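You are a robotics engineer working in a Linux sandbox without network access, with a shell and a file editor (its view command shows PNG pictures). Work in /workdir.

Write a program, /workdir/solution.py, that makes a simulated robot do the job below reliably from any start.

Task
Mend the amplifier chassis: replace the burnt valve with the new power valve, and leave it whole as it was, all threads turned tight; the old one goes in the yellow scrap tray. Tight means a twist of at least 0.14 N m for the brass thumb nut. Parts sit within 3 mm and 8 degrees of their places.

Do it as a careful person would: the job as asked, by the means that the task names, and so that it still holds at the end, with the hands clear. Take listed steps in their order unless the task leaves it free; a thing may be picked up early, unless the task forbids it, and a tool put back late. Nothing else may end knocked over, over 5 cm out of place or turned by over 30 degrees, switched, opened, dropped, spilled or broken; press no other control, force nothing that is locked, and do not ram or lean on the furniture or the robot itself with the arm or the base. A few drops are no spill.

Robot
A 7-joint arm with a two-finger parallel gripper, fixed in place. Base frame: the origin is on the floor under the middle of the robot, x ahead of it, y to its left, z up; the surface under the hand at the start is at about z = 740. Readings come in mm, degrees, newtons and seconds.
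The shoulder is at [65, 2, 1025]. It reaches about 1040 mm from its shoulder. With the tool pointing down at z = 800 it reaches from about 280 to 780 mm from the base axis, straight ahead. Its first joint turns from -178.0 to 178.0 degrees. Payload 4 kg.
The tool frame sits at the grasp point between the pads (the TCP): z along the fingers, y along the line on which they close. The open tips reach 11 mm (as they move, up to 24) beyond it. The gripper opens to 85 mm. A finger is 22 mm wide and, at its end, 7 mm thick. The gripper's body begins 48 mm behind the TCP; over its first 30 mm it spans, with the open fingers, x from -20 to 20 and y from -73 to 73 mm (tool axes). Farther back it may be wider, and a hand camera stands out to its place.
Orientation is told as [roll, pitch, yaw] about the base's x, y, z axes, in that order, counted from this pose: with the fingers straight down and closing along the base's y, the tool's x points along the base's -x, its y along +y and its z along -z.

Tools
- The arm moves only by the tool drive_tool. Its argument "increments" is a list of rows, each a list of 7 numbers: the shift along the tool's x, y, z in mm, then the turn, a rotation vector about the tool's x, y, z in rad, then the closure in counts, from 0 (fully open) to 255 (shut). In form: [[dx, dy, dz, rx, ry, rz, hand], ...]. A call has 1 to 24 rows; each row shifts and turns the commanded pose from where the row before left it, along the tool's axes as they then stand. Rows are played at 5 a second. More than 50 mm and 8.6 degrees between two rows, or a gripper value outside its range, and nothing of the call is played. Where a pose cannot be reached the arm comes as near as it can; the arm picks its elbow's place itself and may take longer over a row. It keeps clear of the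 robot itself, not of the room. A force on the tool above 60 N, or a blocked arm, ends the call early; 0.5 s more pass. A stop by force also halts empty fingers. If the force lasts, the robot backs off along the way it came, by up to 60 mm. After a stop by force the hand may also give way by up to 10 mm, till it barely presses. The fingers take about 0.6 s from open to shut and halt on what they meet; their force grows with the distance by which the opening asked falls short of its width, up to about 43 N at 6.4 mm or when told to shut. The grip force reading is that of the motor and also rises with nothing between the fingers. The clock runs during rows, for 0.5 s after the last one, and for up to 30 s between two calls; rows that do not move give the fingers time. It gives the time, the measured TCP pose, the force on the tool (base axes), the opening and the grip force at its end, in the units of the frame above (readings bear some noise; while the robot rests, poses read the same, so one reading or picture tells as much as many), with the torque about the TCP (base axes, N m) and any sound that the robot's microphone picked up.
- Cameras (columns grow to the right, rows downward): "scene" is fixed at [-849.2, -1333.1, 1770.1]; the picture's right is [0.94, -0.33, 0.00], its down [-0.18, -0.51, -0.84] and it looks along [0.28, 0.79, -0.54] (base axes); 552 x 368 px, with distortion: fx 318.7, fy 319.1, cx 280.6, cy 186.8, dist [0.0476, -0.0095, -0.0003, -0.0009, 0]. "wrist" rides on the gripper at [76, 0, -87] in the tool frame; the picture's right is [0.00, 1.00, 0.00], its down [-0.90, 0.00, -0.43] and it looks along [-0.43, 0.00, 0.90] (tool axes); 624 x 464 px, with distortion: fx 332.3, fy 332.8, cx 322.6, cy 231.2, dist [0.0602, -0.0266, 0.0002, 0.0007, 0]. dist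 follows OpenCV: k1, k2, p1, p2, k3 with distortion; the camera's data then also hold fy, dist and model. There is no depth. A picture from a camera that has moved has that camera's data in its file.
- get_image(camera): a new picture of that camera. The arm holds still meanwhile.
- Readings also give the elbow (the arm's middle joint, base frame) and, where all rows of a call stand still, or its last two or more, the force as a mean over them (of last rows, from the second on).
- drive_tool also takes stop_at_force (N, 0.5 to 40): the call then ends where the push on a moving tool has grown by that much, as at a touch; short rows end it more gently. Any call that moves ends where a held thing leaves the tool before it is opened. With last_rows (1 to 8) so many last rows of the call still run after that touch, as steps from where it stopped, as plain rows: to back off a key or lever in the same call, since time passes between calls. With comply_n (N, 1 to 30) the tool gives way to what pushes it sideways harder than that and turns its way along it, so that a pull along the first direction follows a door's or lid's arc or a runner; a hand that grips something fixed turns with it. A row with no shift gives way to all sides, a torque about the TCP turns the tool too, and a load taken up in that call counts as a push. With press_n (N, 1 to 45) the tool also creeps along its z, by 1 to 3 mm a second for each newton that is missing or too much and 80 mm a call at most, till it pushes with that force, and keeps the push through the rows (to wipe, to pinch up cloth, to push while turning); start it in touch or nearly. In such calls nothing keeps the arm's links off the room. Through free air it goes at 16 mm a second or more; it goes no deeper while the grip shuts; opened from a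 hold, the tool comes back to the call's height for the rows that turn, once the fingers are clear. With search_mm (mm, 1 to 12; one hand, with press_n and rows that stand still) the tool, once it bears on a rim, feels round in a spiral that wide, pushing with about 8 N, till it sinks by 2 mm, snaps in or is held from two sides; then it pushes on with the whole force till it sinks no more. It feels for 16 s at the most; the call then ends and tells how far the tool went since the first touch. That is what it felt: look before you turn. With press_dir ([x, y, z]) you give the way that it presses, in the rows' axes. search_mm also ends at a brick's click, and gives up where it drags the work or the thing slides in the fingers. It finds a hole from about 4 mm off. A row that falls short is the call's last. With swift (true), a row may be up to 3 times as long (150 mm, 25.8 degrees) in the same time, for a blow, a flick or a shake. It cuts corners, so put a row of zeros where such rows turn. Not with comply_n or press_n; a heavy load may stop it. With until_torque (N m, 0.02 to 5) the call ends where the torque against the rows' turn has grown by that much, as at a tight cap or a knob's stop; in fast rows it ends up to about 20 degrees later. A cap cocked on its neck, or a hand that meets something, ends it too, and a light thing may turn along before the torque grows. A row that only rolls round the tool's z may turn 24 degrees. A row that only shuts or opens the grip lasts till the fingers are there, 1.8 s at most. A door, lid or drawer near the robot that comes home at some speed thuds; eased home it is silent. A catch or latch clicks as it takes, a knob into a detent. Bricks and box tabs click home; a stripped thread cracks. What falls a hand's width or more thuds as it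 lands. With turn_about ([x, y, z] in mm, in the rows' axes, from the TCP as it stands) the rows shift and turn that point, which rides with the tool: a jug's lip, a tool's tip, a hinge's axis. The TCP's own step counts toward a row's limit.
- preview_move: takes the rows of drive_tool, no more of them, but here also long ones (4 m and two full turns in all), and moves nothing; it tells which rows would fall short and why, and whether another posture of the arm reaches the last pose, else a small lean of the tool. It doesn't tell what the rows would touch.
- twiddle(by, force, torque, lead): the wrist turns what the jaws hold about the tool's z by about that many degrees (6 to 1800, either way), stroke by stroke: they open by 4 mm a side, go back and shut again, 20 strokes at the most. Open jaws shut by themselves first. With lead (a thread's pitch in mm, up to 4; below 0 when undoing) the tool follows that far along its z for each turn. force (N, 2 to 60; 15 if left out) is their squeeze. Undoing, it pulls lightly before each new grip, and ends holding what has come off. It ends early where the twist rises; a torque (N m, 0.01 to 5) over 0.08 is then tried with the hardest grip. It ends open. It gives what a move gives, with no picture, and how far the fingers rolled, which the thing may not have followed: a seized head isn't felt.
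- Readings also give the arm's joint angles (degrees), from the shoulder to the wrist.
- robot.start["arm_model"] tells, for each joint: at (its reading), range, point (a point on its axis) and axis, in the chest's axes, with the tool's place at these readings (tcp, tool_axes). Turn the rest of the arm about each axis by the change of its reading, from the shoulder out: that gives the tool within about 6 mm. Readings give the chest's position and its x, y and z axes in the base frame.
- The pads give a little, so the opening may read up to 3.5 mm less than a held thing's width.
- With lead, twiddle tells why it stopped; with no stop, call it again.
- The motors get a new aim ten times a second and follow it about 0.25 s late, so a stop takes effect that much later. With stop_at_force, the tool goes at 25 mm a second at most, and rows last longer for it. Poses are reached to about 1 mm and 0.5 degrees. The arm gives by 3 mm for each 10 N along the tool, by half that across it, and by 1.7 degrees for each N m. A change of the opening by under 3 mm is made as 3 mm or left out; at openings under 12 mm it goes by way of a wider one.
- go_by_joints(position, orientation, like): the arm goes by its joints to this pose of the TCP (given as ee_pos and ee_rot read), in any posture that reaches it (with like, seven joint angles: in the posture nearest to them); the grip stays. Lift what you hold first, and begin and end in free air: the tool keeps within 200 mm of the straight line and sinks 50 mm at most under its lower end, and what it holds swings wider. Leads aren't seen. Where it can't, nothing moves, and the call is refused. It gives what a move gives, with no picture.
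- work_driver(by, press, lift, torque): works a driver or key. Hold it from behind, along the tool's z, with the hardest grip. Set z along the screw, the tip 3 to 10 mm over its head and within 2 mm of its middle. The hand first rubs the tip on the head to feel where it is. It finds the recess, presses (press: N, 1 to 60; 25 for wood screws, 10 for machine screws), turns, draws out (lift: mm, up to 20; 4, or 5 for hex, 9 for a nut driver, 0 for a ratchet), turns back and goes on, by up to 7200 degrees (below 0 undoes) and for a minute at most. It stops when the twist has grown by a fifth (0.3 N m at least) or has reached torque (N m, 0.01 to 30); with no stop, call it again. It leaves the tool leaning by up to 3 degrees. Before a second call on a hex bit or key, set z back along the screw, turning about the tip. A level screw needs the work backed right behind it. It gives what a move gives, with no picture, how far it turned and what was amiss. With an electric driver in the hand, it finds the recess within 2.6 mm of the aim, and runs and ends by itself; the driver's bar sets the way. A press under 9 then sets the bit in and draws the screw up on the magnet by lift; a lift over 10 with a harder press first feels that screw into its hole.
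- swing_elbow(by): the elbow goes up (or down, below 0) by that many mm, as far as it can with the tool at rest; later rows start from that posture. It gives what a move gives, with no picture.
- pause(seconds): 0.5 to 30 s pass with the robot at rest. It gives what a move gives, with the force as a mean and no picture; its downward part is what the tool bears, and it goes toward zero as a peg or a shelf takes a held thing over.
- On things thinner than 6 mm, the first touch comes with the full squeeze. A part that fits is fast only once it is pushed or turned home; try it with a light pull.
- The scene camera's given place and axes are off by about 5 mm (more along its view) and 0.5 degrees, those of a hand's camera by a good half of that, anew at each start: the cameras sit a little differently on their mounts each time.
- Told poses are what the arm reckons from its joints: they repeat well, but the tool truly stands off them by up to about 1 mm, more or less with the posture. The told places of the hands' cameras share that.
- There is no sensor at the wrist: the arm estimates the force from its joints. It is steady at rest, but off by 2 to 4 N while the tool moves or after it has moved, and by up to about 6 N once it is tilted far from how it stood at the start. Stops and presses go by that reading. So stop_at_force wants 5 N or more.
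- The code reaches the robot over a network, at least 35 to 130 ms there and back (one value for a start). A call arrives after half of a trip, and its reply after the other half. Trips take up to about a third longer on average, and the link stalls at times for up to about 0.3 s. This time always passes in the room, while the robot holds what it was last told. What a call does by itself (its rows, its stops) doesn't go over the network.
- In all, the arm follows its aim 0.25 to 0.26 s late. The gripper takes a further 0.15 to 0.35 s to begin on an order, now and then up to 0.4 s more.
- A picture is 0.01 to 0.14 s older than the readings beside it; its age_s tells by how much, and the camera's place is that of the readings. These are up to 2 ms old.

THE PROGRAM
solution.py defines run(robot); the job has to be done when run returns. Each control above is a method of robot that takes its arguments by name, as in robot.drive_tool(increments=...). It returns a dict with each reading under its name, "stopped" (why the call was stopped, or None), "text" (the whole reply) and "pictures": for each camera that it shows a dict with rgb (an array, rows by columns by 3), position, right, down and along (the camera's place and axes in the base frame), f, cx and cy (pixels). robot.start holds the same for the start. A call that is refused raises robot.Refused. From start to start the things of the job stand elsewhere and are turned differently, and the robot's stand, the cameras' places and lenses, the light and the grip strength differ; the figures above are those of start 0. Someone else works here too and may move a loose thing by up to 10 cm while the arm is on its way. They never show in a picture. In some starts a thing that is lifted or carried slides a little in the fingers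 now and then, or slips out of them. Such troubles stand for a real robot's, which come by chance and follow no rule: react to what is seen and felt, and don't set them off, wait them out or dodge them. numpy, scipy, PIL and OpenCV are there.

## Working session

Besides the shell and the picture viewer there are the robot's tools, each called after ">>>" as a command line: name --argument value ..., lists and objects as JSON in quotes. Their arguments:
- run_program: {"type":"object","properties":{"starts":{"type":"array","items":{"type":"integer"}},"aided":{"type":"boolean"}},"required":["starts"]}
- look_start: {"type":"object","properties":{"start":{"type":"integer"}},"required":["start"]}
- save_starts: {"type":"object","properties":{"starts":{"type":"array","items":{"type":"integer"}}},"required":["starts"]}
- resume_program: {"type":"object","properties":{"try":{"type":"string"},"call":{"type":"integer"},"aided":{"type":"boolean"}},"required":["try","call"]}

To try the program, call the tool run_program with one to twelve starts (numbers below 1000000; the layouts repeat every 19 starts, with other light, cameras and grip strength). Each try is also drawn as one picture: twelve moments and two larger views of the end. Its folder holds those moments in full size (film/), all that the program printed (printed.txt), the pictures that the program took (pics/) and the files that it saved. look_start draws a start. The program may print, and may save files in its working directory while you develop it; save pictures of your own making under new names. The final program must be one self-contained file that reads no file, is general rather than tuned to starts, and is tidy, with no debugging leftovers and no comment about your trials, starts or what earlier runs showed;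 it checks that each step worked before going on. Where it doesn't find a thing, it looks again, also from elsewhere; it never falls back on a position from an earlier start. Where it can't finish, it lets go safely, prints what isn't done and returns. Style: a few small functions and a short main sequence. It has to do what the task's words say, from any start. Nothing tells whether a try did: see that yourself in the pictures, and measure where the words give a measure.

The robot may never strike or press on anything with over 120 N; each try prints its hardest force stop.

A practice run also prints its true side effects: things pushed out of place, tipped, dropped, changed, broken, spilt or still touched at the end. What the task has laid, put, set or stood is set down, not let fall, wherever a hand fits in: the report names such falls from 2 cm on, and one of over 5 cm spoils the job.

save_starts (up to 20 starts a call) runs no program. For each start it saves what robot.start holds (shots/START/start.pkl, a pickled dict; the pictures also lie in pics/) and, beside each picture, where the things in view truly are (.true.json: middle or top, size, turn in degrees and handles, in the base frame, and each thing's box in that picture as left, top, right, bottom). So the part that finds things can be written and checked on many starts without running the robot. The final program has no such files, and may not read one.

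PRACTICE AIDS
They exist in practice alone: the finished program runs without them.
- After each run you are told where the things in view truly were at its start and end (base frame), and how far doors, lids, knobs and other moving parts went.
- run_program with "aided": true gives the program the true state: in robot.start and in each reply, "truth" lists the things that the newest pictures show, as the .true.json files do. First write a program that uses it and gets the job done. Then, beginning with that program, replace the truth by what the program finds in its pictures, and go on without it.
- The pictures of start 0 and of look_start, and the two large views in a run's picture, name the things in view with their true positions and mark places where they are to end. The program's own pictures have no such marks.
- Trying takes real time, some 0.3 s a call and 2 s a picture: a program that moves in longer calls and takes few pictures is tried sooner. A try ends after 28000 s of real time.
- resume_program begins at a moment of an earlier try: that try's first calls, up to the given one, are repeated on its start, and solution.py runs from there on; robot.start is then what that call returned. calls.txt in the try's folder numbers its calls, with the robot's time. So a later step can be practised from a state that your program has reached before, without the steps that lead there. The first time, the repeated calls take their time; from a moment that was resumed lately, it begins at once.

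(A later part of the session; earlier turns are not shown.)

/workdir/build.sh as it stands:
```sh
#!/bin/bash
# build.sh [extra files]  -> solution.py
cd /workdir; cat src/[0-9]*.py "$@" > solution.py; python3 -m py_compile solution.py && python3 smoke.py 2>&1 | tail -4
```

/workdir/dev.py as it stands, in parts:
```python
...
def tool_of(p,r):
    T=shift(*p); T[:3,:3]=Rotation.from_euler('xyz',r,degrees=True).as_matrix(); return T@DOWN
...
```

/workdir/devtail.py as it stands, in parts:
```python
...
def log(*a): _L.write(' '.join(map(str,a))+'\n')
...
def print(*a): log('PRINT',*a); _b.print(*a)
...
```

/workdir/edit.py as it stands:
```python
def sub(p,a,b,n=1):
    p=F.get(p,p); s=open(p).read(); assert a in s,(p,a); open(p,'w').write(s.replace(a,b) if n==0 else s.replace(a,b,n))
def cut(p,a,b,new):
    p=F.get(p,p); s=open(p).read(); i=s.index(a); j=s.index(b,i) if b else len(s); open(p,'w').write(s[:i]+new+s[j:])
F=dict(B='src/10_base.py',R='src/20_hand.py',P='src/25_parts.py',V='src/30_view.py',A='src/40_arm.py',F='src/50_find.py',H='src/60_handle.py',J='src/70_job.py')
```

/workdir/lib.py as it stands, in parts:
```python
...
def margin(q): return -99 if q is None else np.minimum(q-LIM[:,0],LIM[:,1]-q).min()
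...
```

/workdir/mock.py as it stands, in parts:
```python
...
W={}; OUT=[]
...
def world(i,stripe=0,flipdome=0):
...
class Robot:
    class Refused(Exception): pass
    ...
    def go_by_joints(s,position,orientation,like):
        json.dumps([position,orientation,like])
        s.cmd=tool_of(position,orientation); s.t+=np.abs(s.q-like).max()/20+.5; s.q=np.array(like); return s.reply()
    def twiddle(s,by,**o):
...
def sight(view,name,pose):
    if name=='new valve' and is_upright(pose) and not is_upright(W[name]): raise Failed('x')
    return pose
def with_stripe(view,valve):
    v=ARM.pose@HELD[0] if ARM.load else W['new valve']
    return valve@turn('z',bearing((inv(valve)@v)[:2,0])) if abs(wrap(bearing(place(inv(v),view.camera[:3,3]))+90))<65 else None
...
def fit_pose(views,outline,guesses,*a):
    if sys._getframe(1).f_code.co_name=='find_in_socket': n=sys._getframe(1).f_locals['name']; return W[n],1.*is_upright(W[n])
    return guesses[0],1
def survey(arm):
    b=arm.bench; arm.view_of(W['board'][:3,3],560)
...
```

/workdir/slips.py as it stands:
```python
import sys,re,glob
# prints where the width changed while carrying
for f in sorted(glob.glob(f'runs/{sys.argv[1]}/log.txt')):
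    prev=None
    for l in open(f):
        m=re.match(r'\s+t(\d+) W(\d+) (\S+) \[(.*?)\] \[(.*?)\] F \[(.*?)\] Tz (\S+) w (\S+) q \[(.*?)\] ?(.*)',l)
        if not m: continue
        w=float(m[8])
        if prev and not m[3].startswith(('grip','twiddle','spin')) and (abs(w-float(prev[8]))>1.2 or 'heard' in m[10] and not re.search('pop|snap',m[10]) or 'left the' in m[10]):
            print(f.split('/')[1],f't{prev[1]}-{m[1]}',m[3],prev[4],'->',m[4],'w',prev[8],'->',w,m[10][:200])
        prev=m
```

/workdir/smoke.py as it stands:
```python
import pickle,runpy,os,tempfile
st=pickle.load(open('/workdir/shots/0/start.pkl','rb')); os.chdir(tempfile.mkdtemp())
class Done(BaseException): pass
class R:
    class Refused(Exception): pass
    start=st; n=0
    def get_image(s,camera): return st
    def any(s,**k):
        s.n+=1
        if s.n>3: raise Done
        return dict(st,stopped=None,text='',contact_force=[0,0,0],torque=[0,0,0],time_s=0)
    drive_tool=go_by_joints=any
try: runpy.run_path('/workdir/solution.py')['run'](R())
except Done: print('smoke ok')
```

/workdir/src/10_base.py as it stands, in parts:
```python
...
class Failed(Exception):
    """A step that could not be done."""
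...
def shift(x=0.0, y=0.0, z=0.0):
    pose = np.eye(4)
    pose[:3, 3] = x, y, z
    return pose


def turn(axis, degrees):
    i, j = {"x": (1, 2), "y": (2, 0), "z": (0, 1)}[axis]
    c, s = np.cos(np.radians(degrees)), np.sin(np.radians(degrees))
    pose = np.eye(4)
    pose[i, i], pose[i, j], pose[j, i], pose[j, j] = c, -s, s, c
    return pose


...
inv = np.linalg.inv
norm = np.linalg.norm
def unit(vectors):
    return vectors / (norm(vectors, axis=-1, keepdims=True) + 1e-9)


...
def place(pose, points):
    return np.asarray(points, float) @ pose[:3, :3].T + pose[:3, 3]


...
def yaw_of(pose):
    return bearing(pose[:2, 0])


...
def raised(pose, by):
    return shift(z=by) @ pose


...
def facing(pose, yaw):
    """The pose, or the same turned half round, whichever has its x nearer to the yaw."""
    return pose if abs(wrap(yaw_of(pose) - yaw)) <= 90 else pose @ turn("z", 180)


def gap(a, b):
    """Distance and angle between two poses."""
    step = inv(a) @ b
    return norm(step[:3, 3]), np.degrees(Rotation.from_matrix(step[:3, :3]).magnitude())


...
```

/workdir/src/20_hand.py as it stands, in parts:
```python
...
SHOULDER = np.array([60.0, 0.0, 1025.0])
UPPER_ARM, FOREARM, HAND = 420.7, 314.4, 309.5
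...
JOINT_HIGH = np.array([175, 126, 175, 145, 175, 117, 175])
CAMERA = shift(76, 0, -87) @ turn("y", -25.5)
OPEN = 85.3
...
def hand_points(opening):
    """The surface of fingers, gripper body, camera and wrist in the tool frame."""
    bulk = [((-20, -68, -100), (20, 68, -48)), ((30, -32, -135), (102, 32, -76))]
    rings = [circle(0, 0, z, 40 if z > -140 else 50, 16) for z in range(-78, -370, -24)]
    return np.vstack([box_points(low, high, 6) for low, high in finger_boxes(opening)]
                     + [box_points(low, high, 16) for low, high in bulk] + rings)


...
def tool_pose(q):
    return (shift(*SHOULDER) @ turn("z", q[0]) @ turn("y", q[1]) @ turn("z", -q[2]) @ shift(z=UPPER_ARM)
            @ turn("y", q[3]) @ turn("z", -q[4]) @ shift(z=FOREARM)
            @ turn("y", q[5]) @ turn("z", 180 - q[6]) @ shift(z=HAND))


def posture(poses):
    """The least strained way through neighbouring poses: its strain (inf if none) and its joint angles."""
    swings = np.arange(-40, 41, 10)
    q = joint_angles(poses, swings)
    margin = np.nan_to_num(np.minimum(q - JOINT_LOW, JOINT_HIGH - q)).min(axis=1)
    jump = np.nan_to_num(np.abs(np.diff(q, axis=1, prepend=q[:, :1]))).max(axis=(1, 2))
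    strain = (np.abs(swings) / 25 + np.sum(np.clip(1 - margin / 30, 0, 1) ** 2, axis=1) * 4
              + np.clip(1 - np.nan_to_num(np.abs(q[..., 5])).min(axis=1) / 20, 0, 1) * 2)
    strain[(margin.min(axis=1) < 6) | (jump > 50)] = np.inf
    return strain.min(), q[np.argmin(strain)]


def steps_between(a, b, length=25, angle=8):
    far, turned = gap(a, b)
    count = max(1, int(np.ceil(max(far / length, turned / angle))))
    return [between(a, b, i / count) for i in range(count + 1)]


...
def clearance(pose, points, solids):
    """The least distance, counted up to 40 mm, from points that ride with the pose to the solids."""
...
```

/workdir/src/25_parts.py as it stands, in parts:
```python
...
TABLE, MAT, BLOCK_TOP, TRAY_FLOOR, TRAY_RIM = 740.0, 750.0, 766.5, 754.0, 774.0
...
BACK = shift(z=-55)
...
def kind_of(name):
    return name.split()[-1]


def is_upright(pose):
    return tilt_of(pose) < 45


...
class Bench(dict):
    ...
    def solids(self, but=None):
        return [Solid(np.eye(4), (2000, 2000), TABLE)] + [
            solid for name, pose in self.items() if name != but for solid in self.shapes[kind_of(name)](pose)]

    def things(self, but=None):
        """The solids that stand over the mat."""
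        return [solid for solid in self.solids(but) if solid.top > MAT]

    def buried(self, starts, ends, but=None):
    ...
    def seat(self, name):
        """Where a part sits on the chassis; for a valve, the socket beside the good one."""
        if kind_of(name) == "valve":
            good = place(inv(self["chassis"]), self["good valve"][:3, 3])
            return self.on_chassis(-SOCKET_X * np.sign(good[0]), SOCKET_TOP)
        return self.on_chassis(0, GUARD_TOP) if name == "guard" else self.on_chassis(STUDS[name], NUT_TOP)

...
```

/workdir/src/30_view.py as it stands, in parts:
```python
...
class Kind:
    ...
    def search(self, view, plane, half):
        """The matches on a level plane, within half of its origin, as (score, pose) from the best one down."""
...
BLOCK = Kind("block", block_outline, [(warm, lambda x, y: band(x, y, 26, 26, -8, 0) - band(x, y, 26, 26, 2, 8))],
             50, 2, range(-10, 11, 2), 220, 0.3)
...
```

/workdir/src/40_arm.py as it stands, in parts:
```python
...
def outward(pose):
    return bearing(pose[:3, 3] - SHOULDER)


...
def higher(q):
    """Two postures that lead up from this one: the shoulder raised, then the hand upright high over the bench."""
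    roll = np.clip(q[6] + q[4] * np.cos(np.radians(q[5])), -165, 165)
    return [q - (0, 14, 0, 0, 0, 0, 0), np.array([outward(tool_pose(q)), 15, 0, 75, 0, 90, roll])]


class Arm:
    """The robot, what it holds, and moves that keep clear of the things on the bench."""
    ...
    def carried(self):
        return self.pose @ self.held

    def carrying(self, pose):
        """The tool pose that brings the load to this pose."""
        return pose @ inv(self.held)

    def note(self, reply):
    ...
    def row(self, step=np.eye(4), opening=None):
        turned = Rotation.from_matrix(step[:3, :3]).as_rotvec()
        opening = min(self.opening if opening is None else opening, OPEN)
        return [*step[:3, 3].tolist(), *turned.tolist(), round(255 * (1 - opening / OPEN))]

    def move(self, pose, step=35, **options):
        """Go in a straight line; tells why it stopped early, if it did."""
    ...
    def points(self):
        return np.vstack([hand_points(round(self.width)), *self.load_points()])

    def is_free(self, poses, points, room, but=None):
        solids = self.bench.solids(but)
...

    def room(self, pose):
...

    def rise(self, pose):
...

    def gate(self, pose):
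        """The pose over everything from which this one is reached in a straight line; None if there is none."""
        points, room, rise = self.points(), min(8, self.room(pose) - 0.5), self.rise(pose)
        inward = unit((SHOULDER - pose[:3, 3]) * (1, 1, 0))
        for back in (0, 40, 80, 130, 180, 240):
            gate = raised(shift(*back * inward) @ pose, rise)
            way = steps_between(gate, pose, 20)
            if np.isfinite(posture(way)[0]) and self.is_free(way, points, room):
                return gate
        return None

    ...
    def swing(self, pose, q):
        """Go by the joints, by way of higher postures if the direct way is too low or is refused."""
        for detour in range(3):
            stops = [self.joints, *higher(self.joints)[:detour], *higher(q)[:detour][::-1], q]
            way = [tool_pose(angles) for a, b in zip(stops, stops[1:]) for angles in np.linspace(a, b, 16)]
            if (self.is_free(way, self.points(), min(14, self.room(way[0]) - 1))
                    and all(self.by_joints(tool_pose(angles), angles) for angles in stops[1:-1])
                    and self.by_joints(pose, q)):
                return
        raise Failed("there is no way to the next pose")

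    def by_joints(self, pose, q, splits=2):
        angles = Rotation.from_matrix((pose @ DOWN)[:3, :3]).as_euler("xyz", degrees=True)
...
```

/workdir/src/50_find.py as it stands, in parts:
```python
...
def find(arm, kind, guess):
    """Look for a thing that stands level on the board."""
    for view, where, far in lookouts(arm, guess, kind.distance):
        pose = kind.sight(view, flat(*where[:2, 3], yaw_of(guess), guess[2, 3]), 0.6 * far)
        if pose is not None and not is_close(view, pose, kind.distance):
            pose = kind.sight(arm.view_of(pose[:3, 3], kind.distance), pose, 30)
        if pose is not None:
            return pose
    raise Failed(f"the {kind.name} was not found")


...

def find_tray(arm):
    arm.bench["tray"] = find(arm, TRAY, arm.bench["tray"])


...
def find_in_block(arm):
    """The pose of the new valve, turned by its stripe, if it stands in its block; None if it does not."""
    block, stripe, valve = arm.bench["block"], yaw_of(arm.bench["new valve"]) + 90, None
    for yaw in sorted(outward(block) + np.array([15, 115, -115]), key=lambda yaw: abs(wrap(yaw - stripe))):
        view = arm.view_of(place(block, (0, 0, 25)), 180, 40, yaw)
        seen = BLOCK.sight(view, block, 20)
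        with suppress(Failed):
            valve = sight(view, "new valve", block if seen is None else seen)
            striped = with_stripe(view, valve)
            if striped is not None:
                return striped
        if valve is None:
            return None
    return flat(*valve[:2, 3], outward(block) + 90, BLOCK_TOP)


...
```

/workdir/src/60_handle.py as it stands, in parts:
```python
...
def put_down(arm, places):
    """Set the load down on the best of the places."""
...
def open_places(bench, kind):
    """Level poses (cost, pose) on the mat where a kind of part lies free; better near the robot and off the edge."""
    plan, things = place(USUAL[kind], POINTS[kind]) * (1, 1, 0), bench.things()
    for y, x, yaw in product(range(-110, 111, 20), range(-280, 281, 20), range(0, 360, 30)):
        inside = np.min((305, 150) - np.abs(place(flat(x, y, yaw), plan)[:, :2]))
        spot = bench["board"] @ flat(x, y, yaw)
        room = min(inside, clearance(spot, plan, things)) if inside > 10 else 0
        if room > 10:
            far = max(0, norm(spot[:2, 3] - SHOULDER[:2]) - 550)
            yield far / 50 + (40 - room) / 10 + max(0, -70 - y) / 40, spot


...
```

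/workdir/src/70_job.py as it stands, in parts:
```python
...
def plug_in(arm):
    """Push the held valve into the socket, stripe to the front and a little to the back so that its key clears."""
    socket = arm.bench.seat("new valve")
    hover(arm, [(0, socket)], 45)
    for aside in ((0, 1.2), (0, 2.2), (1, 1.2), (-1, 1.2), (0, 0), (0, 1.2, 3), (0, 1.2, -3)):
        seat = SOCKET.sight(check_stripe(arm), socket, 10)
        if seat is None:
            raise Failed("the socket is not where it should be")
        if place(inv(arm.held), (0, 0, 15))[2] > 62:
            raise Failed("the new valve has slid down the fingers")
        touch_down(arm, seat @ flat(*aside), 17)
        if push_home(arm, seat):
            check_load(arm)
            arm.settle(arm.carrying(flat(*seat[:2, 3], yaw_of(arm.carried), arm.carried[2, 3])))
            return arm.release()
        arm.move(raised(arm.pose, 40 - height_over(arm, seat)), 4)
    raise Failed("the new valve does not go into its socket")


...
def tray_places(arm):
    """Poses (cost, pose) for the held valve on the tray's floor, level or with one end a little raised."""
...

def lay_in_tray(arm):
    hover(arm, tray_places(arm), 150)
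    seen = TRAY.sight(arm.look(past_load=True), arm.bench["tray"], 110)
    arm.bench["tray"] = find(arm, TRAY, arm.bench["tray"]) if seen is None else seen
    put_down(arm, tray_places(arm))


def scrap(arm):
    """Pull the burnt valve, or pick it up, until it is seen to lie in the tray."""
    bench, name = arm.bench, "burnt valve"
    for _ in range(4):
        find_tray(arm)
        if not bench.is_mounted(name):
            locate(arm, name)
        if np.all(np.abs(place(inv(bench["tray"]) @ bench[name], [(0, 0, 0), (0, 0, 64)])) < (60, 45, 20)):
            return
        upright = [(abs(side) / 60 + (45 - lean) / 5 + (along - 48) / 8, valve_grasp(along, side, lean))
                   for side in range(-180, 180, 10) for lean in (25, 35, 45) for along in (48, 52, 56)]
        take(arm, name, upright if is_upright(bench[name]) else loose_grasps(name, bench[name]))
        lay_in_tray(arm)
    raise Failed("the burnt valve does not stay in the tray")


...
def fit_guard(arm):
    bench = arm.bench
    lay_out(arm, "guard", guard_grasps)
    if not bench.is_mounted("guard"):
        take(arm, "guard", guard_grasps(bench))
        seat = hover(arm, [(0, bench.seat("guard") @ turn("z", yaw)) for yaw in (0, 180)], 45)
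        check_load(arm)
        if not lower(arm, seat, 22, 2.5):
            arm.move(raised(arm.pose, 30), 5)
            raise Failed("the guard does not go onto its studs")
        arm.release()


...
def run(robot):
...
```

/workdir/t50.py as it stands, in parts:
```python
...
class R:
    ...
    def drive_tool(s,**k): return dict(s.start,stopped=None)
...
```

```bash
cd /workdir && python3 - <<'E'
from edit import *
# valve in block
sub('F','''        seen = BLOCK.sight(view, block, 20)
        with suppress(Failed):
            valve = sight(view, "new valve", block if seen is None else seen)
            striped = with_stripe(view, valve)
            if striped is not None:
                return striped
        if valve is None:
            return None
''','''        _, seen = next(BLOCK.search(view, block, 20))
        pose, quality = fit_pose([view], valve_outline, [block, seen], (5, 5, 0, 0, 0, 0))
        if quality > 0.6:
            valve, striped = pose, with_stripe(view, pose)
            if striped is not None:
                return striped
        if valve is None:
            return None
''')
# things
sub('P','''    def things(self, but=None):
        """The solids that stand over the mat."""
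        return [solid for solid in self.solids(but) if solid.top > MAT]
''','''    def things(self, but=None, floor=TRAY_FLOOR):
        """The solids that stand over the floors."""
        return [solid for solid in self.solids(but) if solid.top > floor]
''')
sub('H','''* (1, 1, 0), bench.things()''','''* (1, 1, 0), bench.things(floor=MAT)''')
# tray
cut('J','def lay_in_tray(arm):','def scrap(arm):','')
sub('J','''        lay_in_tray(arm)
''','''        find_tray(arm)
        put_down(arm, tray_places(arm))
''')
# mast
sub('R','''CAMERA = shift''','''MAST_HEAD = np.array([-10.0, 185.0, 1535.0])
CAMERA = shift''')
sub('R','''def posture(poses):''','''def mast_room(q):
    """How far the elbow keeps off the head of the robot's mast."""
    side, lean = np.radians(q[..., 0]), np.radians(q[..., 1])
    upper = np.stack([np.sin(lean) * np.cos(side), np.sin(lean) * np.sin(side), np.cos(lean)], -1)
    return norm(SHOULDER + UPPER_ARM * upper - MAST_HEAD, axis=-1) - 180


def posture(poses):''')
sub('R','''    strain = (np.abs(swings) / 25 + np.sum(np.clip(1 - margin / 30, 0, 1) ** 2, axis=1) * 4
              + np.clip(1 - np.nan_to_num(np.abs(q[..., 5])).min(axis=1) / 20, 0, 1) * 2)
    strain[(margin.min(axis=1) < 6) | (jump > 50)] = np.inf
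''','''    bend, room = (np.nan_to_num(values).min(axis=1) for values in (np.abs(q[..., 5]), mast_room(q)))
    strain = (np.abs(swings) / 25 + np.sum(np.clip(1 - margin / 30, 0, 1) ** 2, axis=1) * 4
              + np.clip(1 - bend / 20, 0, 1) * 2 + np.clip(1 - room / 40, 0, 1) * 2)
    strain[(margin.min(axis=1) < 6) | (jump > 50) | (room < 0)] = np.inf
''')
sub('A','''    return [q - (0, 14, 0, 0, 0, 0, 0), np.array([outward(tool_pose(q)), 15, 0, 75, 0, 90, roll])]
''','''    ways = [q - (0, 14, 0, 0, 0, 0, 0), np.array([min(outward(tool_pose(q)), 50), 15, 0, 75, 0, 90, roll])]
    return [angles if mast_room(angles) > 0 else q for angles in ways]
''')
sub('A','''                    and self.by_joints(pose, q)):
                return
        raise Failed("there is no way to the next pose")
''','''                    and self.by_joints(pose, q)):
                return
        if not self.is_free(steps_between(self.pose, pose), self.points(), 8) or self.move(pose):
            raise Failed("there is no way to the next pose")
''')
sub('A','''"""Go by the joints, by way of higher postures if the direct way is too low or is refused."""''','''"""Go by the joints, by way of higher postures if the direct way is too low or refused; else go straight."""''')
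# guard keeps its way round
sub('F','''                if pose is not None:
                    return pose
        bench[name] = last
''','''                if pose is not None:
                    return facing(pose, yaw_of(last))
        bench[name] = last
''')
sub('J','''[(0, bench.seat("guard") @ turn("z", yaw)) for yaw in (0, 180)]''','''[(yaw, bench.seat("guard") @ turn("z", yaw)) for yaw in (0, 180)]''')
# the valve has shifted in the fingers
sub('J','''        if place(inv(arm.held), (0, 0, 15))[2] > 62:
            raise Failed("the new valve has slid down the fingers")
''','''        room = clearance(arm.carrying(seat), hand_points(round(arm.width)), arm.bench.things())
        if place(inv(arm.held), (0, 0, 15))[2] > 62 or room < -1:
            raise Failed("the new valve has shifted too far in the fingers")
''')
# mock: refuse near the mast
s=open('mock.py').read()
s=s.replace("""        s.cmd=tool_of(position,orientation); s.t+=""","""        if mast_room(np.linspace(s.q,like,12)).min()<-20: print('   REFUSED',s.q.round(),np.round(like)); raise s.Refused('mast')
        s.cmd=tool_of(position,orientation); s.t+=""")
open('mock.py','w').write(s)
E
./build.sh devtail.py
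export OMP_NUM_THREADS=1; (python3 mock.py 1 3 5 7 9 11 13 15 17 > o1.txt 2>&1 &  python3 mock.py 0 2 4 6 8 10 12 14 16 18 > o2.txt 2>&1; wait); cat o1.txt o2.txt | cut -c1-420
```

```text
Trouble: the arm fell short of its pose.
smoke ok
Trouble: x.
Trouble: x.
Trouble: x.
Trouble: x.
Trouble: x.
Trouble: x.
Not done: stand the new valve ready; take off the left nut; take off the right nut; take off the guard; tell which valve is burnt; take out the burnt valve; have both nuts at hand; plug in the new valve; put the guard back; tighten the left nut; tighten the right nut; see the burnt valve lie in the tray.
   SHORT [481.9  559.04 978.56] hands_clear run
1 sim 263 calls 85 cpu 18 
Trouble: x.
Trouble: x.
Trouble: x.
Trouble: x.
Trouble: x.
Trouble: x.
Not done: stand the new valve ready; take off the left nut; take off the right nut; take off the guard; tell which valve is burnt; take out the burnt valve; have both nuts at hand; plug in the new valve; put the guard back; tighten the left nut; tighten the right nut; see the burnt valve lie in the tray.
3 sim 268 calls 89 cpu 22 
Trouble: x.
Trouble: x.
Trouble: x.
Trouble: x.
Trouble: x.
Trouble: x.
Not done: stand the new valve ready; take off the left nut; take off the right nut; take off the guard; tell which valve is burnt; take out the burnt valve; have both nuts at hand; plug in the new valve; put the guard back; tighten the left nut; tighten the right nut; see the burnt valve lie in the tray.
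5 sim 262 calls 85 cpu 23 
The amplifier is mended.
7 sim 593 calls 207 cpu 36 put left(-240,-90)t0 | put right(100,-50)t0 | put guard(40,-110)t0 | take burnt lean45 tilt45 z48 | put burnt(249,-71)t45 | take new lean35 tilt35 z46 | put new(-43,-9)t35 | put guard(-69,-20)t0
Trouble: x.
Trouble: x.
Trouble: x.
Trouble: x.
Trouble: x.
Trouble: x.
Not done: stand the new valve ready; take off the left nut; take off the right nut; take off the guard; tell which valve is burnt; take out the burnt valve; have both nuts at hand; plug in the new valve; put the guard back; tighten the left nut; tighten the right nut; see the burnt valve lie in the tray.
   SHORT [675.41 260.07 978.56] hands_clear run
9 sim 260 calls 85 cpu 24 
Trouble: x.
Trouble: x.
Trouble: x.
Trouble: x.
Trouble: x.
Trouble: x.
Not done: stand the new valve ready; take off the left nut; take off the right nut; take off the guard; tell which valve is burnt; take out the burnt valve; have both nuts at hand; plug in the new valve; put the guard back; tighten the left nut; tighten the right nut; see the burnt valve lie in the tray.
   SHORT [724.69 177.68 998.56] hands_clear run
11 sim 195 calls 65 cpu 19 
Trouble: x.
Trouble: x.
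Trouble: x.
Trouble: x.
Trouble: x.
Trouble: x.
Not done: stand the new valve ready; take off the left nut; take off the right nut; take off the guard; tell which valve is burnt; take out the burnt valve; have both nuts at hand; plug in the new valve; put the guard back; tighten the left nut; tighten the right nut; see the burnt valve lie in the tray.
13 sim 280 calls 81 cpu 18 
Trouble: x.
Trouble: x.
Trouble: x.
Trouble: x.
Trouble: x.
Trouble: x.
Not done: plug in the new valve; put the guard back; tighten the left nut; tighten the right nut; see the burnt valve lie in the tray.
15 sim 546 calls 187 cpu 50 put left(101,-70)t0 | put right(-40,-90)t0 | put guard(60,-10)t0 | take burnt lean45 tilt45 z48 | put burnt(195,-69)t45
Trouble: x.
Trouble: x.
Trouble: x.
Trouble: x.
Trouble: x.
Trouble: x.
Not done: plug in the new valve; put the guard back; tighten the left nut; tighten the right nut; see the burnt valve lie in the tray.
17 sim 485 calls 184 cpu 47 put left(-259,-70)t0 | put right(100,10)t0 | put guard(-140,-90)t0 | take burnt lean45 tilt45 z52 | put burnt(249,-80)t45
The amplifier is mended.
0 sim 620 calls 206 cpu 41 put left(-40,110)t0 | put right(80,-70)t0 | put guard(60,50)t0 | take burnt lean45 tilt45 z52 | put burnt(250,-75)t45 | take new lean20 tilt20 z58 | put new(-107,-58)t20 | put guard(-130,-42)t0
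The amplifier is mended.
2 sim 594 calls 206 cpu 33 put left(-260,-90)t0 | put right(100,-70)t0 | put guard(60,90)t0 | take burnt lean45 tilt45 z52 | put burnt(249,-80)t45 | take new lean20 tilt20 z58 | put new(-82,-47)t20 | put guard(-108,-35)t0
The amplifier is mended.
4 sim 622 calls 207 cpu 27 put left(100,-70)t0 | put right(141,30)t0 | put guard(-40,-90)t0 | take burnt lean45 tilt45 z48 | put burnt(195,-79)t45 | take new lean20 tilt20 z58 | put new(-15,31)t20 | put guard(-43,30)t0
   REFUSED [117.  38.  83.  92. -34.  83. -91.] [ 50.  15.   0.  75.   0.  90. -95.]
   REFUSED [117.  38.  83.  92. -34.  83. -91.] [ 83.  26.  42.  84. -17.  87. -93.]
   REFUSED [117.  38.  83.  92. -34.  83. -91.] [100.  32.  63.  88. -26.  85. -92.]
Trouble: x.
Trouble: x.
Trouble: x.
Trouble: x.
Trouble: x.
Trouble: x.
Not done: plug in the new valve; put the guard back; tighten the left nut; tighten the right nut; see the burnt valve lie in the tray.
6 sim 595 calls 196 cpu 56 put left(-239,-90)t0 | put right(181,-110)t0 | put guard(0,110)t0 | take burnt lean45 tilt45 z52 | put burnt(189,-27)t45
Trouble: x.
Trouble: x.
Trouble: x.
Trouble: x.
Trouble: x.
Trouble: x.
Not done: stand the new valve ready; take off the left nut; take off the right nut; take off the guard; tell which valve is burnt; take out the burnt valve; have both nuts at hand; plug in the new valve; put the guard back; tighten the left nut; tighten the right nut; see the burnt valve lie in the tray.
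   SHORT [742.11 243.99 998.56] hands_clear run
8 sim 212 calls 65 cpu 15 
The amplifier is mended.
10 sim 595 calls 204 cpu 34 put left(-240,90)t0 | put right(120,-90)t0 | put guard(80,-50)t0 | take burnt lean45 tilt45 z48 | put burnt(250,-69)t45 | take new lean35 tilt35 z46 | put new(-27,9)t35 | put guard(-44,-13)t0
Trouble: x.
Trouble: x.
Trouble: x.
Trouble: x.
Trouble: x.
Trouble: x.
Not done: plug in the new valve; put the guard back; tighten the left nut; tighten the right nut; see the burnt valve lie in the tray.
12 sim 578 calls 191 cpu 46 put left(-259,-70)t0 | put right(101,-70)t0 | put guard(-140,-110)t0 | take burnt lean45 tilt45 z52 | put burnt(250,-75)t45
Trouble: x.
Trouble: x.
Trouble: x.
Trouble: x.
Trouble: x.
Trouble: x.
Not done: stand the new valve ready; take off the left nut; take off the right nut; take off the guard; tell which valve is burnt; take out the burnt valve; have both nuts at hand; plug in the new valve; put the guard back; tighten the left nut; tighten the right nut; see the burnt valve lie in the tray.
   SHORT [ 576.   -406.49  978.25] hands_clear run
14 sim 210 calls 65 cpu 17 
Trouble: x.
Trouble: x.
Trouble: x.
Trouble: x.
Trouble: x.
Trouble: x.
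Not done: stand the new valve ready; take off the left nut; take off the right nut; take off the guard; tell which valve is burnt; take out the burnt valve; have both nuts at hand; plug in the new valve; put the guard back; tighten the left nut; tighten the right nut; see the burnt valve lie in the tray.
   SHORT [ 356.   -687.    998.67] hands_clear run
16 sim 269 calls 82 cpu 19 
Trouble: x.
Trouble: x.
Trouble: x.
Trouble: x.
Trouble: x.
Trouble: x.
Not done: plug in the new valve; put the guard back; tighten the left nut; tighten the right nut; see the burnt valve lie in the tray.
18 sim 553 calls 191 cpu 41 put left(-220,-50)t0 | put right(120,-70)t0 | put guard(-0,-110)t0 | take burnt lean45 tilt45 z48 | put burnt(249,-81)t45
```

```bash
cd /workdir && python3 - <<'E'
s=open('mock.py').read()
s=s.replace("""    return guesses[0],1
""","""    if sys._getframe(1).f_code.co_name=='find_in_block': return guesses[0],1.*is_upright(W['new valve'])
    return guesses[0],1
""")
open('mock.py','w').write(s)
E
export OMP_NUM_THREADS=1; (python3 mock.py 1 3 5 9 11 13 15 17 > o1.txt 2>&1 &  python3 mock.py 6 8 12 14 16 18 1,120,1 6,200,1 > o2.txt 2>&1; wait); cat o1.txt o2.txt | cut -c1-330
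```

```text
   REFUSED [ 134.   39.   79.   83.  -35.   90. -102.] [  60.   17.    0.   78.   -0.   71. -120.]
   REFUSED [ 134.   39.   79.   83.  -35.   90. -102.] [  97.   28.   40.   80.  -18.   80. -111.]
   REFUSED [ 115.   34.   60.   81.  -26.   85. -106.] [  97.   28.   40.   80.  -18.   80. -111.]
   REFUSED [ 115.   34.   60.   81.  -26.   85. -106.] [  50.   15.    0.   75.    0.   90. -109.]
   REFUSED [ 115.   34.   60.   81.  -26.   85. -106.] [  83.   24.   30.   78.  -13.   87. -107.]
   REFUSED [ 115.   34.   60.   81.  -26.   85. -106.] [  99.   29.   45.   80.  -20.   86. -107.]
   REFUSED [ 78.  18.  -0. 106.  25.  43. 116.] [ 52.  25.  -0.  96. -26.  53. -97.]
   REFUSED [ 78.  18.  -0. 106.  25.  43. 116.] [ 65.  21.  -0. 101.  -1.  48.  10.]
   REFUSED [ 78.  18.  -0. 106.  25.  43. 116.] [ 71.  20.  -0. 104.  12.  45.  63.]
   REFUSED [ 78.  18.  -0. 106.  25.  43. 116.] [ 78.   4.  -0. 106.  25.  43. 116.]
   REFUSED [ 78.  18.  -0. 106.  25.  43. 116.] [ 78.  11.  -0. 106.  25.  43. 116.]
   REFUSED [ 78.  18.  -0. 106.  25.  43. 116.] [ 78.  15.  -0. 106.  25.  43. 116.]
   REFUSED [ 78.  18.  -0. 106.  25.  43. 116.] [ 78.   4.  -0. 106.  25.  43. 116.]
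   REFUSED [ 78.  18.  -0. 106.  25.  43. 116.] [ 78.  11.  -0. 106.  25.  43. 116.]
   REFUSED [ 78.  18.  -0. 106.  25.  43. 116.] [ 78.  15.  -0. 106.  25.  43. 116.]
   JUMP [  6.56  49.38 -89.49 104.63  54.86  58.04 168.43] [102.07  49.94  88.03 102.21 -72.94  85.59 -76.22] swing travel
The amplifier is mended.
1 sim 683 calls 247 cpu 42 take new lean55 tilt39 z62 | put new(205,60)t55 | put left(-159,-110)t0 | put right(40,110)t0 | put guard(-220,10)t0 | take burnt lean45 tilt45 z52 | put burnt(247,-71)t25 askew22 | take new lean20 tilt20 z58 | put new(14,-59)t20 | put guard(-13,-51)t0
The amplifier is mended.
3 sim 739 calls 270 cpu 56 take new lean104 tilt18 z45 | put new(-227,94)t14 | take new lean45 tilt47 z45 | put new(205,60)t45 | take new lean20 tilt20 z46 | put new(205,60)t20 | put left(-220,-30)t0 | put right(100,-110)t0 | put guard(-180,-110)t0 | take burnt lean45 tilt45 z48 | put burnt(249,-70)t45 | take new lean15 tilt15 z
The amplifier is mended.
5 sim 699 calls 259 cpu 37 take new lean55 tilt39 z50 | put new(205,60)t55 | take new lean20 tilt20 z46 | put new(205,60)t20 | put left(100,-90)t0 | put right(120,-50)t0 | put guard(-240,10)t0 | take burnt lean45 tilt45 z48 | put burnt(249,-73)t45 | take new lean35 tilt35 z46 | put new(17,-5)t35 | put guard(-4,-23)t0
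The amplifier is mended.
9 sim 707 calls 254 cpu 47 take new lean104 tilt12 z45 | put new(105,74)t14 | take new lean55 tilt37 z44 | put new(205,60)t55 | put left(-260,-70)t0 | put right(120,10)t0 | put guard(-180,90)t0 | take burnt lean45 tilt45 z52 | put burnt(249,-70)t45 | take new lean15 tilt15 z54 | put new(-34,-61)t15 | put guard(-62,-68)t0
The amplifier is mended.
11 sim 686 calls 234 cpu 44 take new lean55 tilt44 z44 | put new(205,60)t55 | put left(-240,-70)t0 | put right(100,-30)t0 | put guard(40,-90)t0 | take burnt lean45 tilt45 z48 | put burnt(249,-81)t45 | take new lean35 tilt35 z46 | put new(-39,15)t35 | put guard(-65,6)t0
The amplifier is mended.
13 sim 775 calls 270 cpu 67 take new lean92 tilt26 z56 | put new(79,-22)t2 | take new lean45 tilt47 z45 | put new(205,60)t45 | take new lean25 tilt25 z46 | put new(205,60)t25 | put left(-280,-109)t0 | put right(120,-70)t0 | put guard(80,-10)t0 | take burnt lean45 tilt45 z52 | put burnt(249,-80)t45 | take new lean20 tilt20 z58 | 
The amplifier is mended.
15 sim 706 calls 243 cpu 41 take new lean55 tilt39 z44 | put new(205,60)t55 | put left(101,-70)t0 | put right(-40,-90)t0 | put guard(60,-10)t0 | take burnt lean45 tilt45 z48 | put burnt(195,-69)t45 | take new lean15 tilt15 z54 | put new(-87,-2)t15 | put guard(-107,-22)t0
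The amplifier is mended.
17 sim 667 calls 231 cpu 44 take new lean55 tilt44 z56 | put new(205,60)t55 | put left(-259,-70)t0 | put right(100,10)t0 | put guard(-140,-90)t0 | take burnt lean45 tilt45 z52 | put burnt(249,-80)t45 | take new lean20 tilt20 z50 | put new(-68,15)t20 | put guard(-96,16)t0
   REFUSED [117.  38.  83.  92. -34.  83. -91.] [ 50.  15.   0.  75.   0.  90. -95.]
   REFUSED [117.  38.  83.  92. -34.  83. -91.] [ 83.  26.  42.  84. -17.  87. -93.]
   REFUSED [117.  38.  83.  92. -34.  83. -91.] [100.  32.  63.  88. -26.  85. -92.]
The amplifier is mended.
6 sim 645 calls 231 cpu 47 take new lean55 tilt39 z44 | put new(205,60)t55 | put left(-239,-90)t0 | put right(181,-110)t0 | put guard(0,110)t0 | take burnt lean45 tilt45 z52 | put burnt(189,-27)t45 | take new lean20 tilt20 z50 | put new(-6,-67)t20 | put guard(-34,-69)t0
The amplifier is mended.
8 sim 679 calls 249 cpu 46 take new lean104 tilt17 z63 | put new(52,-91)t14 | take new lean55 tilt37 z44 | put new(205,60)t55 | put left(-260,-90)t0 | put right(100,-50)t0 | put guard(60,-110)t0 | take burnt lean45 tilt45 z48 | put burnt(249,-81)t45 | take new lean35 tilt35 z46 | put new(-39,-15)t35 | put guard(-63,-29)t0
The amplifier is mended.
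12 sim 651 calls 225 cpu 41 take new lean55 tilt44 z44 | put new(205,60)t55 | put left(-259,-70)t0 | put right(101,-70)t0 | put guard(-140,-110)t0 | take burnt lean45 tilt45 z52 | put burnt(250,-75)t45 | take new lean15 tilt15 z58 | put new(-46,-11)t15 | put guard(-73,-7)t0
The amplifier is mended.
14 sim 689 calls 252 cpu 48 take new lean104 tilt17 z57 | put new(-172,111)t14 | take new lean45 tilt47 z45 | put new(205,60)t45 | put left(-200,30)t0 | put right(-20,-111)t0 | put guard(-200,-70)t0 | take burnt lean45 tilt45 z52 | put burnt(249,-70)t45 | take new lean15 tilt15 z54 | put new(11,-17)t15 | put guard(-16,-12)t0
The amplifier is mended.
16 sim 758 calls 278 cpu 59 take new lean92 tilt26 z44 | put new(104,-55)t2 | take new lean55 tilt37 z44 | put new(205,60)t55 | take new lean25 tilt25 z46 | put new(205,60)t25 | put left(100,-110)t0 | put right(100,30)t0 | put guard(60,-70)t0 | take burnt lean45 tilt45 z48 | put burnt(249,-81)t45 | take new lean25 tilt25 z54 | p
The amplifier is mended.
18 sim 661 calls 229 cpu 42 take new lean45 tilt47 z45 | put new(205,60)t45 | put left(-220,-50)t0 | put right(120,-70)t0 | put guard(-0,-110)t0 | take burnt lean45 tilt45 z48 | put burnt(249,-81)t45 | take new lean35 tilt35 z46 | put new(-13,11)t35 | put guard(-40,4)t0
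   REFUSED [ 134.   39.   79.   83.  -35.   90. -102.] [  60.   17.    0.   78.   -0.   71. -120.]
   REFUSED [ 134.   39.   79.   83.  -35.   90. -102.] [  97.   28.   40.   80.  -18.   80. -111.]
   REFUSED [ 115.   34.   60.   81.  -26.   85. -106.] [  97.   28.   40.   80.  -18.   80. -111.]
   REFUSED [ 115.   34.   60.   81.  -26.   85. -106.] [  50.   15.    0.   75.    0.   90. -109.]
   REFUSED [ 115.   34.   60.   81.  -26.   85. -106.] [  83.   24.   30.   78.  -13.   87. -107.]
   REFUSED [ 115.   34.   60.   81.  -26.   85. -106.] [  99.   29.   45.   80.  -20.   86. -107.]
Trouble: no place for the new valve is in reach.
The amplifier is mended.
1,120,1 sim 716 calls 258 cpu 53 take new lean55 tilt40 z62 | put new(205,60)t55 | put left(-159,-110)t0 | put right(40,110)t0 | put guard(-220,10)t0 | take burnt lean45 tilt45 z52 | put burnt(247,-71)t25 askew22 | take new lean45 tilt45 z46 | put new(205,60)t45 | take new lean20 tilt20 z58 | put new(14,-59)t20 | put guard(-13,-
   REFUSED [117.  38.  83.  92. -34.  83. -91.] [ 50.  15.   0.  75.   0.  90. -95.]
   REFUSED [117.  38.  83.  92. -34.  83. -91.] [ 83.  26.  42.  84. -17.  87. -93.]
   REFUSED [117.  38.  83.  92. -34.  83. -91.] [100.  32.  63.  88. -26.  85. -92.]
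The amplifier is mended.
6,200,1 sim 657 calls 234 cpu 48 take new lean45 tilt50 z45 | put new(205,60)t45 | put left(-239,-90)t0 | put right(181,-110)t0 | put guard(0,110)t0 | take burnt lean45 tilt45 z52 | put burnt(189,-27)t45 | take new lean20 tilt20 z50 | put new(-6,-67)t20 | put guard(-34,-69)t0
```

```bash
cd /workdir && cat > x7.py <<'E'
from mock import *
import mock
_h=mock.hover
def hover(arm,places,height=40,room=.5):
    places=list(places)
    try: return _h(arm,places,height,room)
    except Failed:
        for c,p in places[:3]:
            t=arm.carrying(p); poses=[raised(t,height),t,t@BACK]
            bare=hand_points(round(arm.width)+9)
            print('strain',posture(poses)[0],posture(poses[:2])[0],'free',arm.is_free(poses,bare,.1),[clearance(x,bare,arm.bench.things()) for x in steps_between(poses[0],t,12)+steps_between(t,poses[2],12)],arm.room(poses[0]),arm.gate(poses[0]) is not None,arm.width)
        raise
mock.hover=hover
world(1,120,1); run(Robot(1)); print(OUT)
E
python3 x7.py 2>&1 | grep -v REFUSED
```

```text
strain 3.8639962801297787 3.2033262690624213 free True [np.float64(4.910236588511749), np.float64(2.9102365885117383), np.float64(2.910236588511726), np.float64(2.9102365885117134), np.float64(1.6865365269421844), np.float64(1.6865365269421009), np.float64(3.014992137049264), np.float64(4.8923993034357345), np.float64(9.593775356850701), np.float64(12.647146517045456), np.float64(18.439076736321468)] 9.269685211298988 False 28.832078792776024
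Trouble: no place for the new valve is in reach.
The amplifier is mended.
['take new lean55 tilt40 z62', 'put new(205,60)t55', 'put left(-159,-110)t0', 'put right(40,110)t0', 'put guard(-220,10)t0', 'take burnt lean45 tilt45 z52', 'put burnt(247,-71)t25 askew22', 'take new lean45 tilt45 z46', 'put new(205,60)t45', 'take new lean20 tilt20 z58', 'put new(14,-59)t20', 'put guard(-13,-51)t0']
```

```bash
cd /workdir && python3 - <<'E'
from edit import *
sub('A','''        points, room, rise = self.points(), min(8, self.room(pose) - 0.5), self.rise(pose)
        inward = unit((SHOULDER - pose[:3, 3]) * (1, 1, 0))
        for back in (0, 40, 80, 130, 180, 240):
            gate = raised(shift(*back * inward) @ pose, rise)
            way = steps_between(gate, pose, 20)
            if np.isfinite(posture(way)[0]) and self.is_free(way, points, room):
                return gate
''','''        points, here, rise = self.points(), self.room(pose) - 0.5, self.rise(pose)
        inward = unit((SHOULDER - pose[:3, 3]) * (1, 1, 0))
        for room, back in product((8, 3), (0, 40, 80, 130, 180, 240)):
            gate = raised(shift(*back * inward) @ pose, rise)
            way = steps_between(gate, pose, 2.5 * room)
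            if np.isfinite(posture(way)[0]) and self.is_free(way, points, min(room, here)):
                return gate
''')
E
cat > dev_drop.py <<'E'


# ---- practice only: let things fall on their way, to exercise the recovery
import random as _rnd
CHANCE={'nut':0.4,'guard':0.5,'valve':0.0}; LEFT=[3]
FUSE=[None]
_move,_bj,_lift,_release=Arm.move,Arm.by_joints,lift,Arm.release
def _let_fall(self,rows):
    name=self.load; FUSE[0]=None; LEFT[0]-=1
    self.state=self.robot.drive_tool(increments=rows); self.aim=self.pose
    log('PRINT DROP',name,'from',place(inv(self.bench['chassis']),self.carried[:3,3]).round())
    self.opening=0; r=dict(self.robot.drive_tool(increments=[self.row()]*2)); r['stopped']='left the tool'
    self.note(r)
def _move2(self,pose,step=35,**o):
    if not self.load or FUSE[0] is None: return _move(self,pose,step,**o)
    way=steps_between(self.aim,pose,step)
    for k,(a,b) in enumerate(zip(way,way[1:])):
        FUSE[0]-=max(gap(a@self.held,b@self.held)[0],gap(a,b)[1])
        if FUSE[0]<=0 and k<18 and 'stop_at_force' not in o:
            rows=[self.row(inv(c)@d) for c,d in zip(way[:k],way[1:k+1])]; self.opening=self.width+9
            rows+=[self.row(inv(c)@d) for c,d in zip(way[k:k+2],way[k+1:k+3])]+[self.row()]*2
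            _let_fall(self,rows)
    return _move(self,pose,step,**o)
def _bj2(self,pose,q,splits=2):
    if not self.load or FUSE[0] is None or splits==0: return _bj(self,pose,q,splits)
    far=max(gap(self.carried,pose@self.held)[0],gap(self.pose,pose)[1])
    if FUSE[0]<far:
        qq=self.joints+(q-self.joints)*max(FUSE[0],0)/far; FUSE[0]=None
        _bj(self,tool_pose(qq),qq); self.opening=self.width+9; _let_fall(self,[self.row()]*3)
    FUSE[0]-=far
    return _bj(self,pose,q,splits)
def lift(arm):
    FUSE[0]=None; _lift(arm)
    if LEFT[0]>0 and _rnd.random()<CHANCE[kind_of(arm.load)]: FUSE[0]=_rnd.uniform(0,330)
def _release2(self): FUSE[0]=None; _release(self)
Arm.move,Arm.by_joints,Arm.release=_move2,_bj2,_release2
_run=run
def run(robot):
    _rnd.seed(str(robot.start['ee_pos'])+str(robot.start['pictures']['wrist']['f']))
    _run(robot)
E
./build.sh devtail.py dev_drop.py; python3 slips.py 2>/dev/null | tail -40 | cut -c1-200
```

```text
Trouble: the arm fell short of its pose.
smoke ok
```

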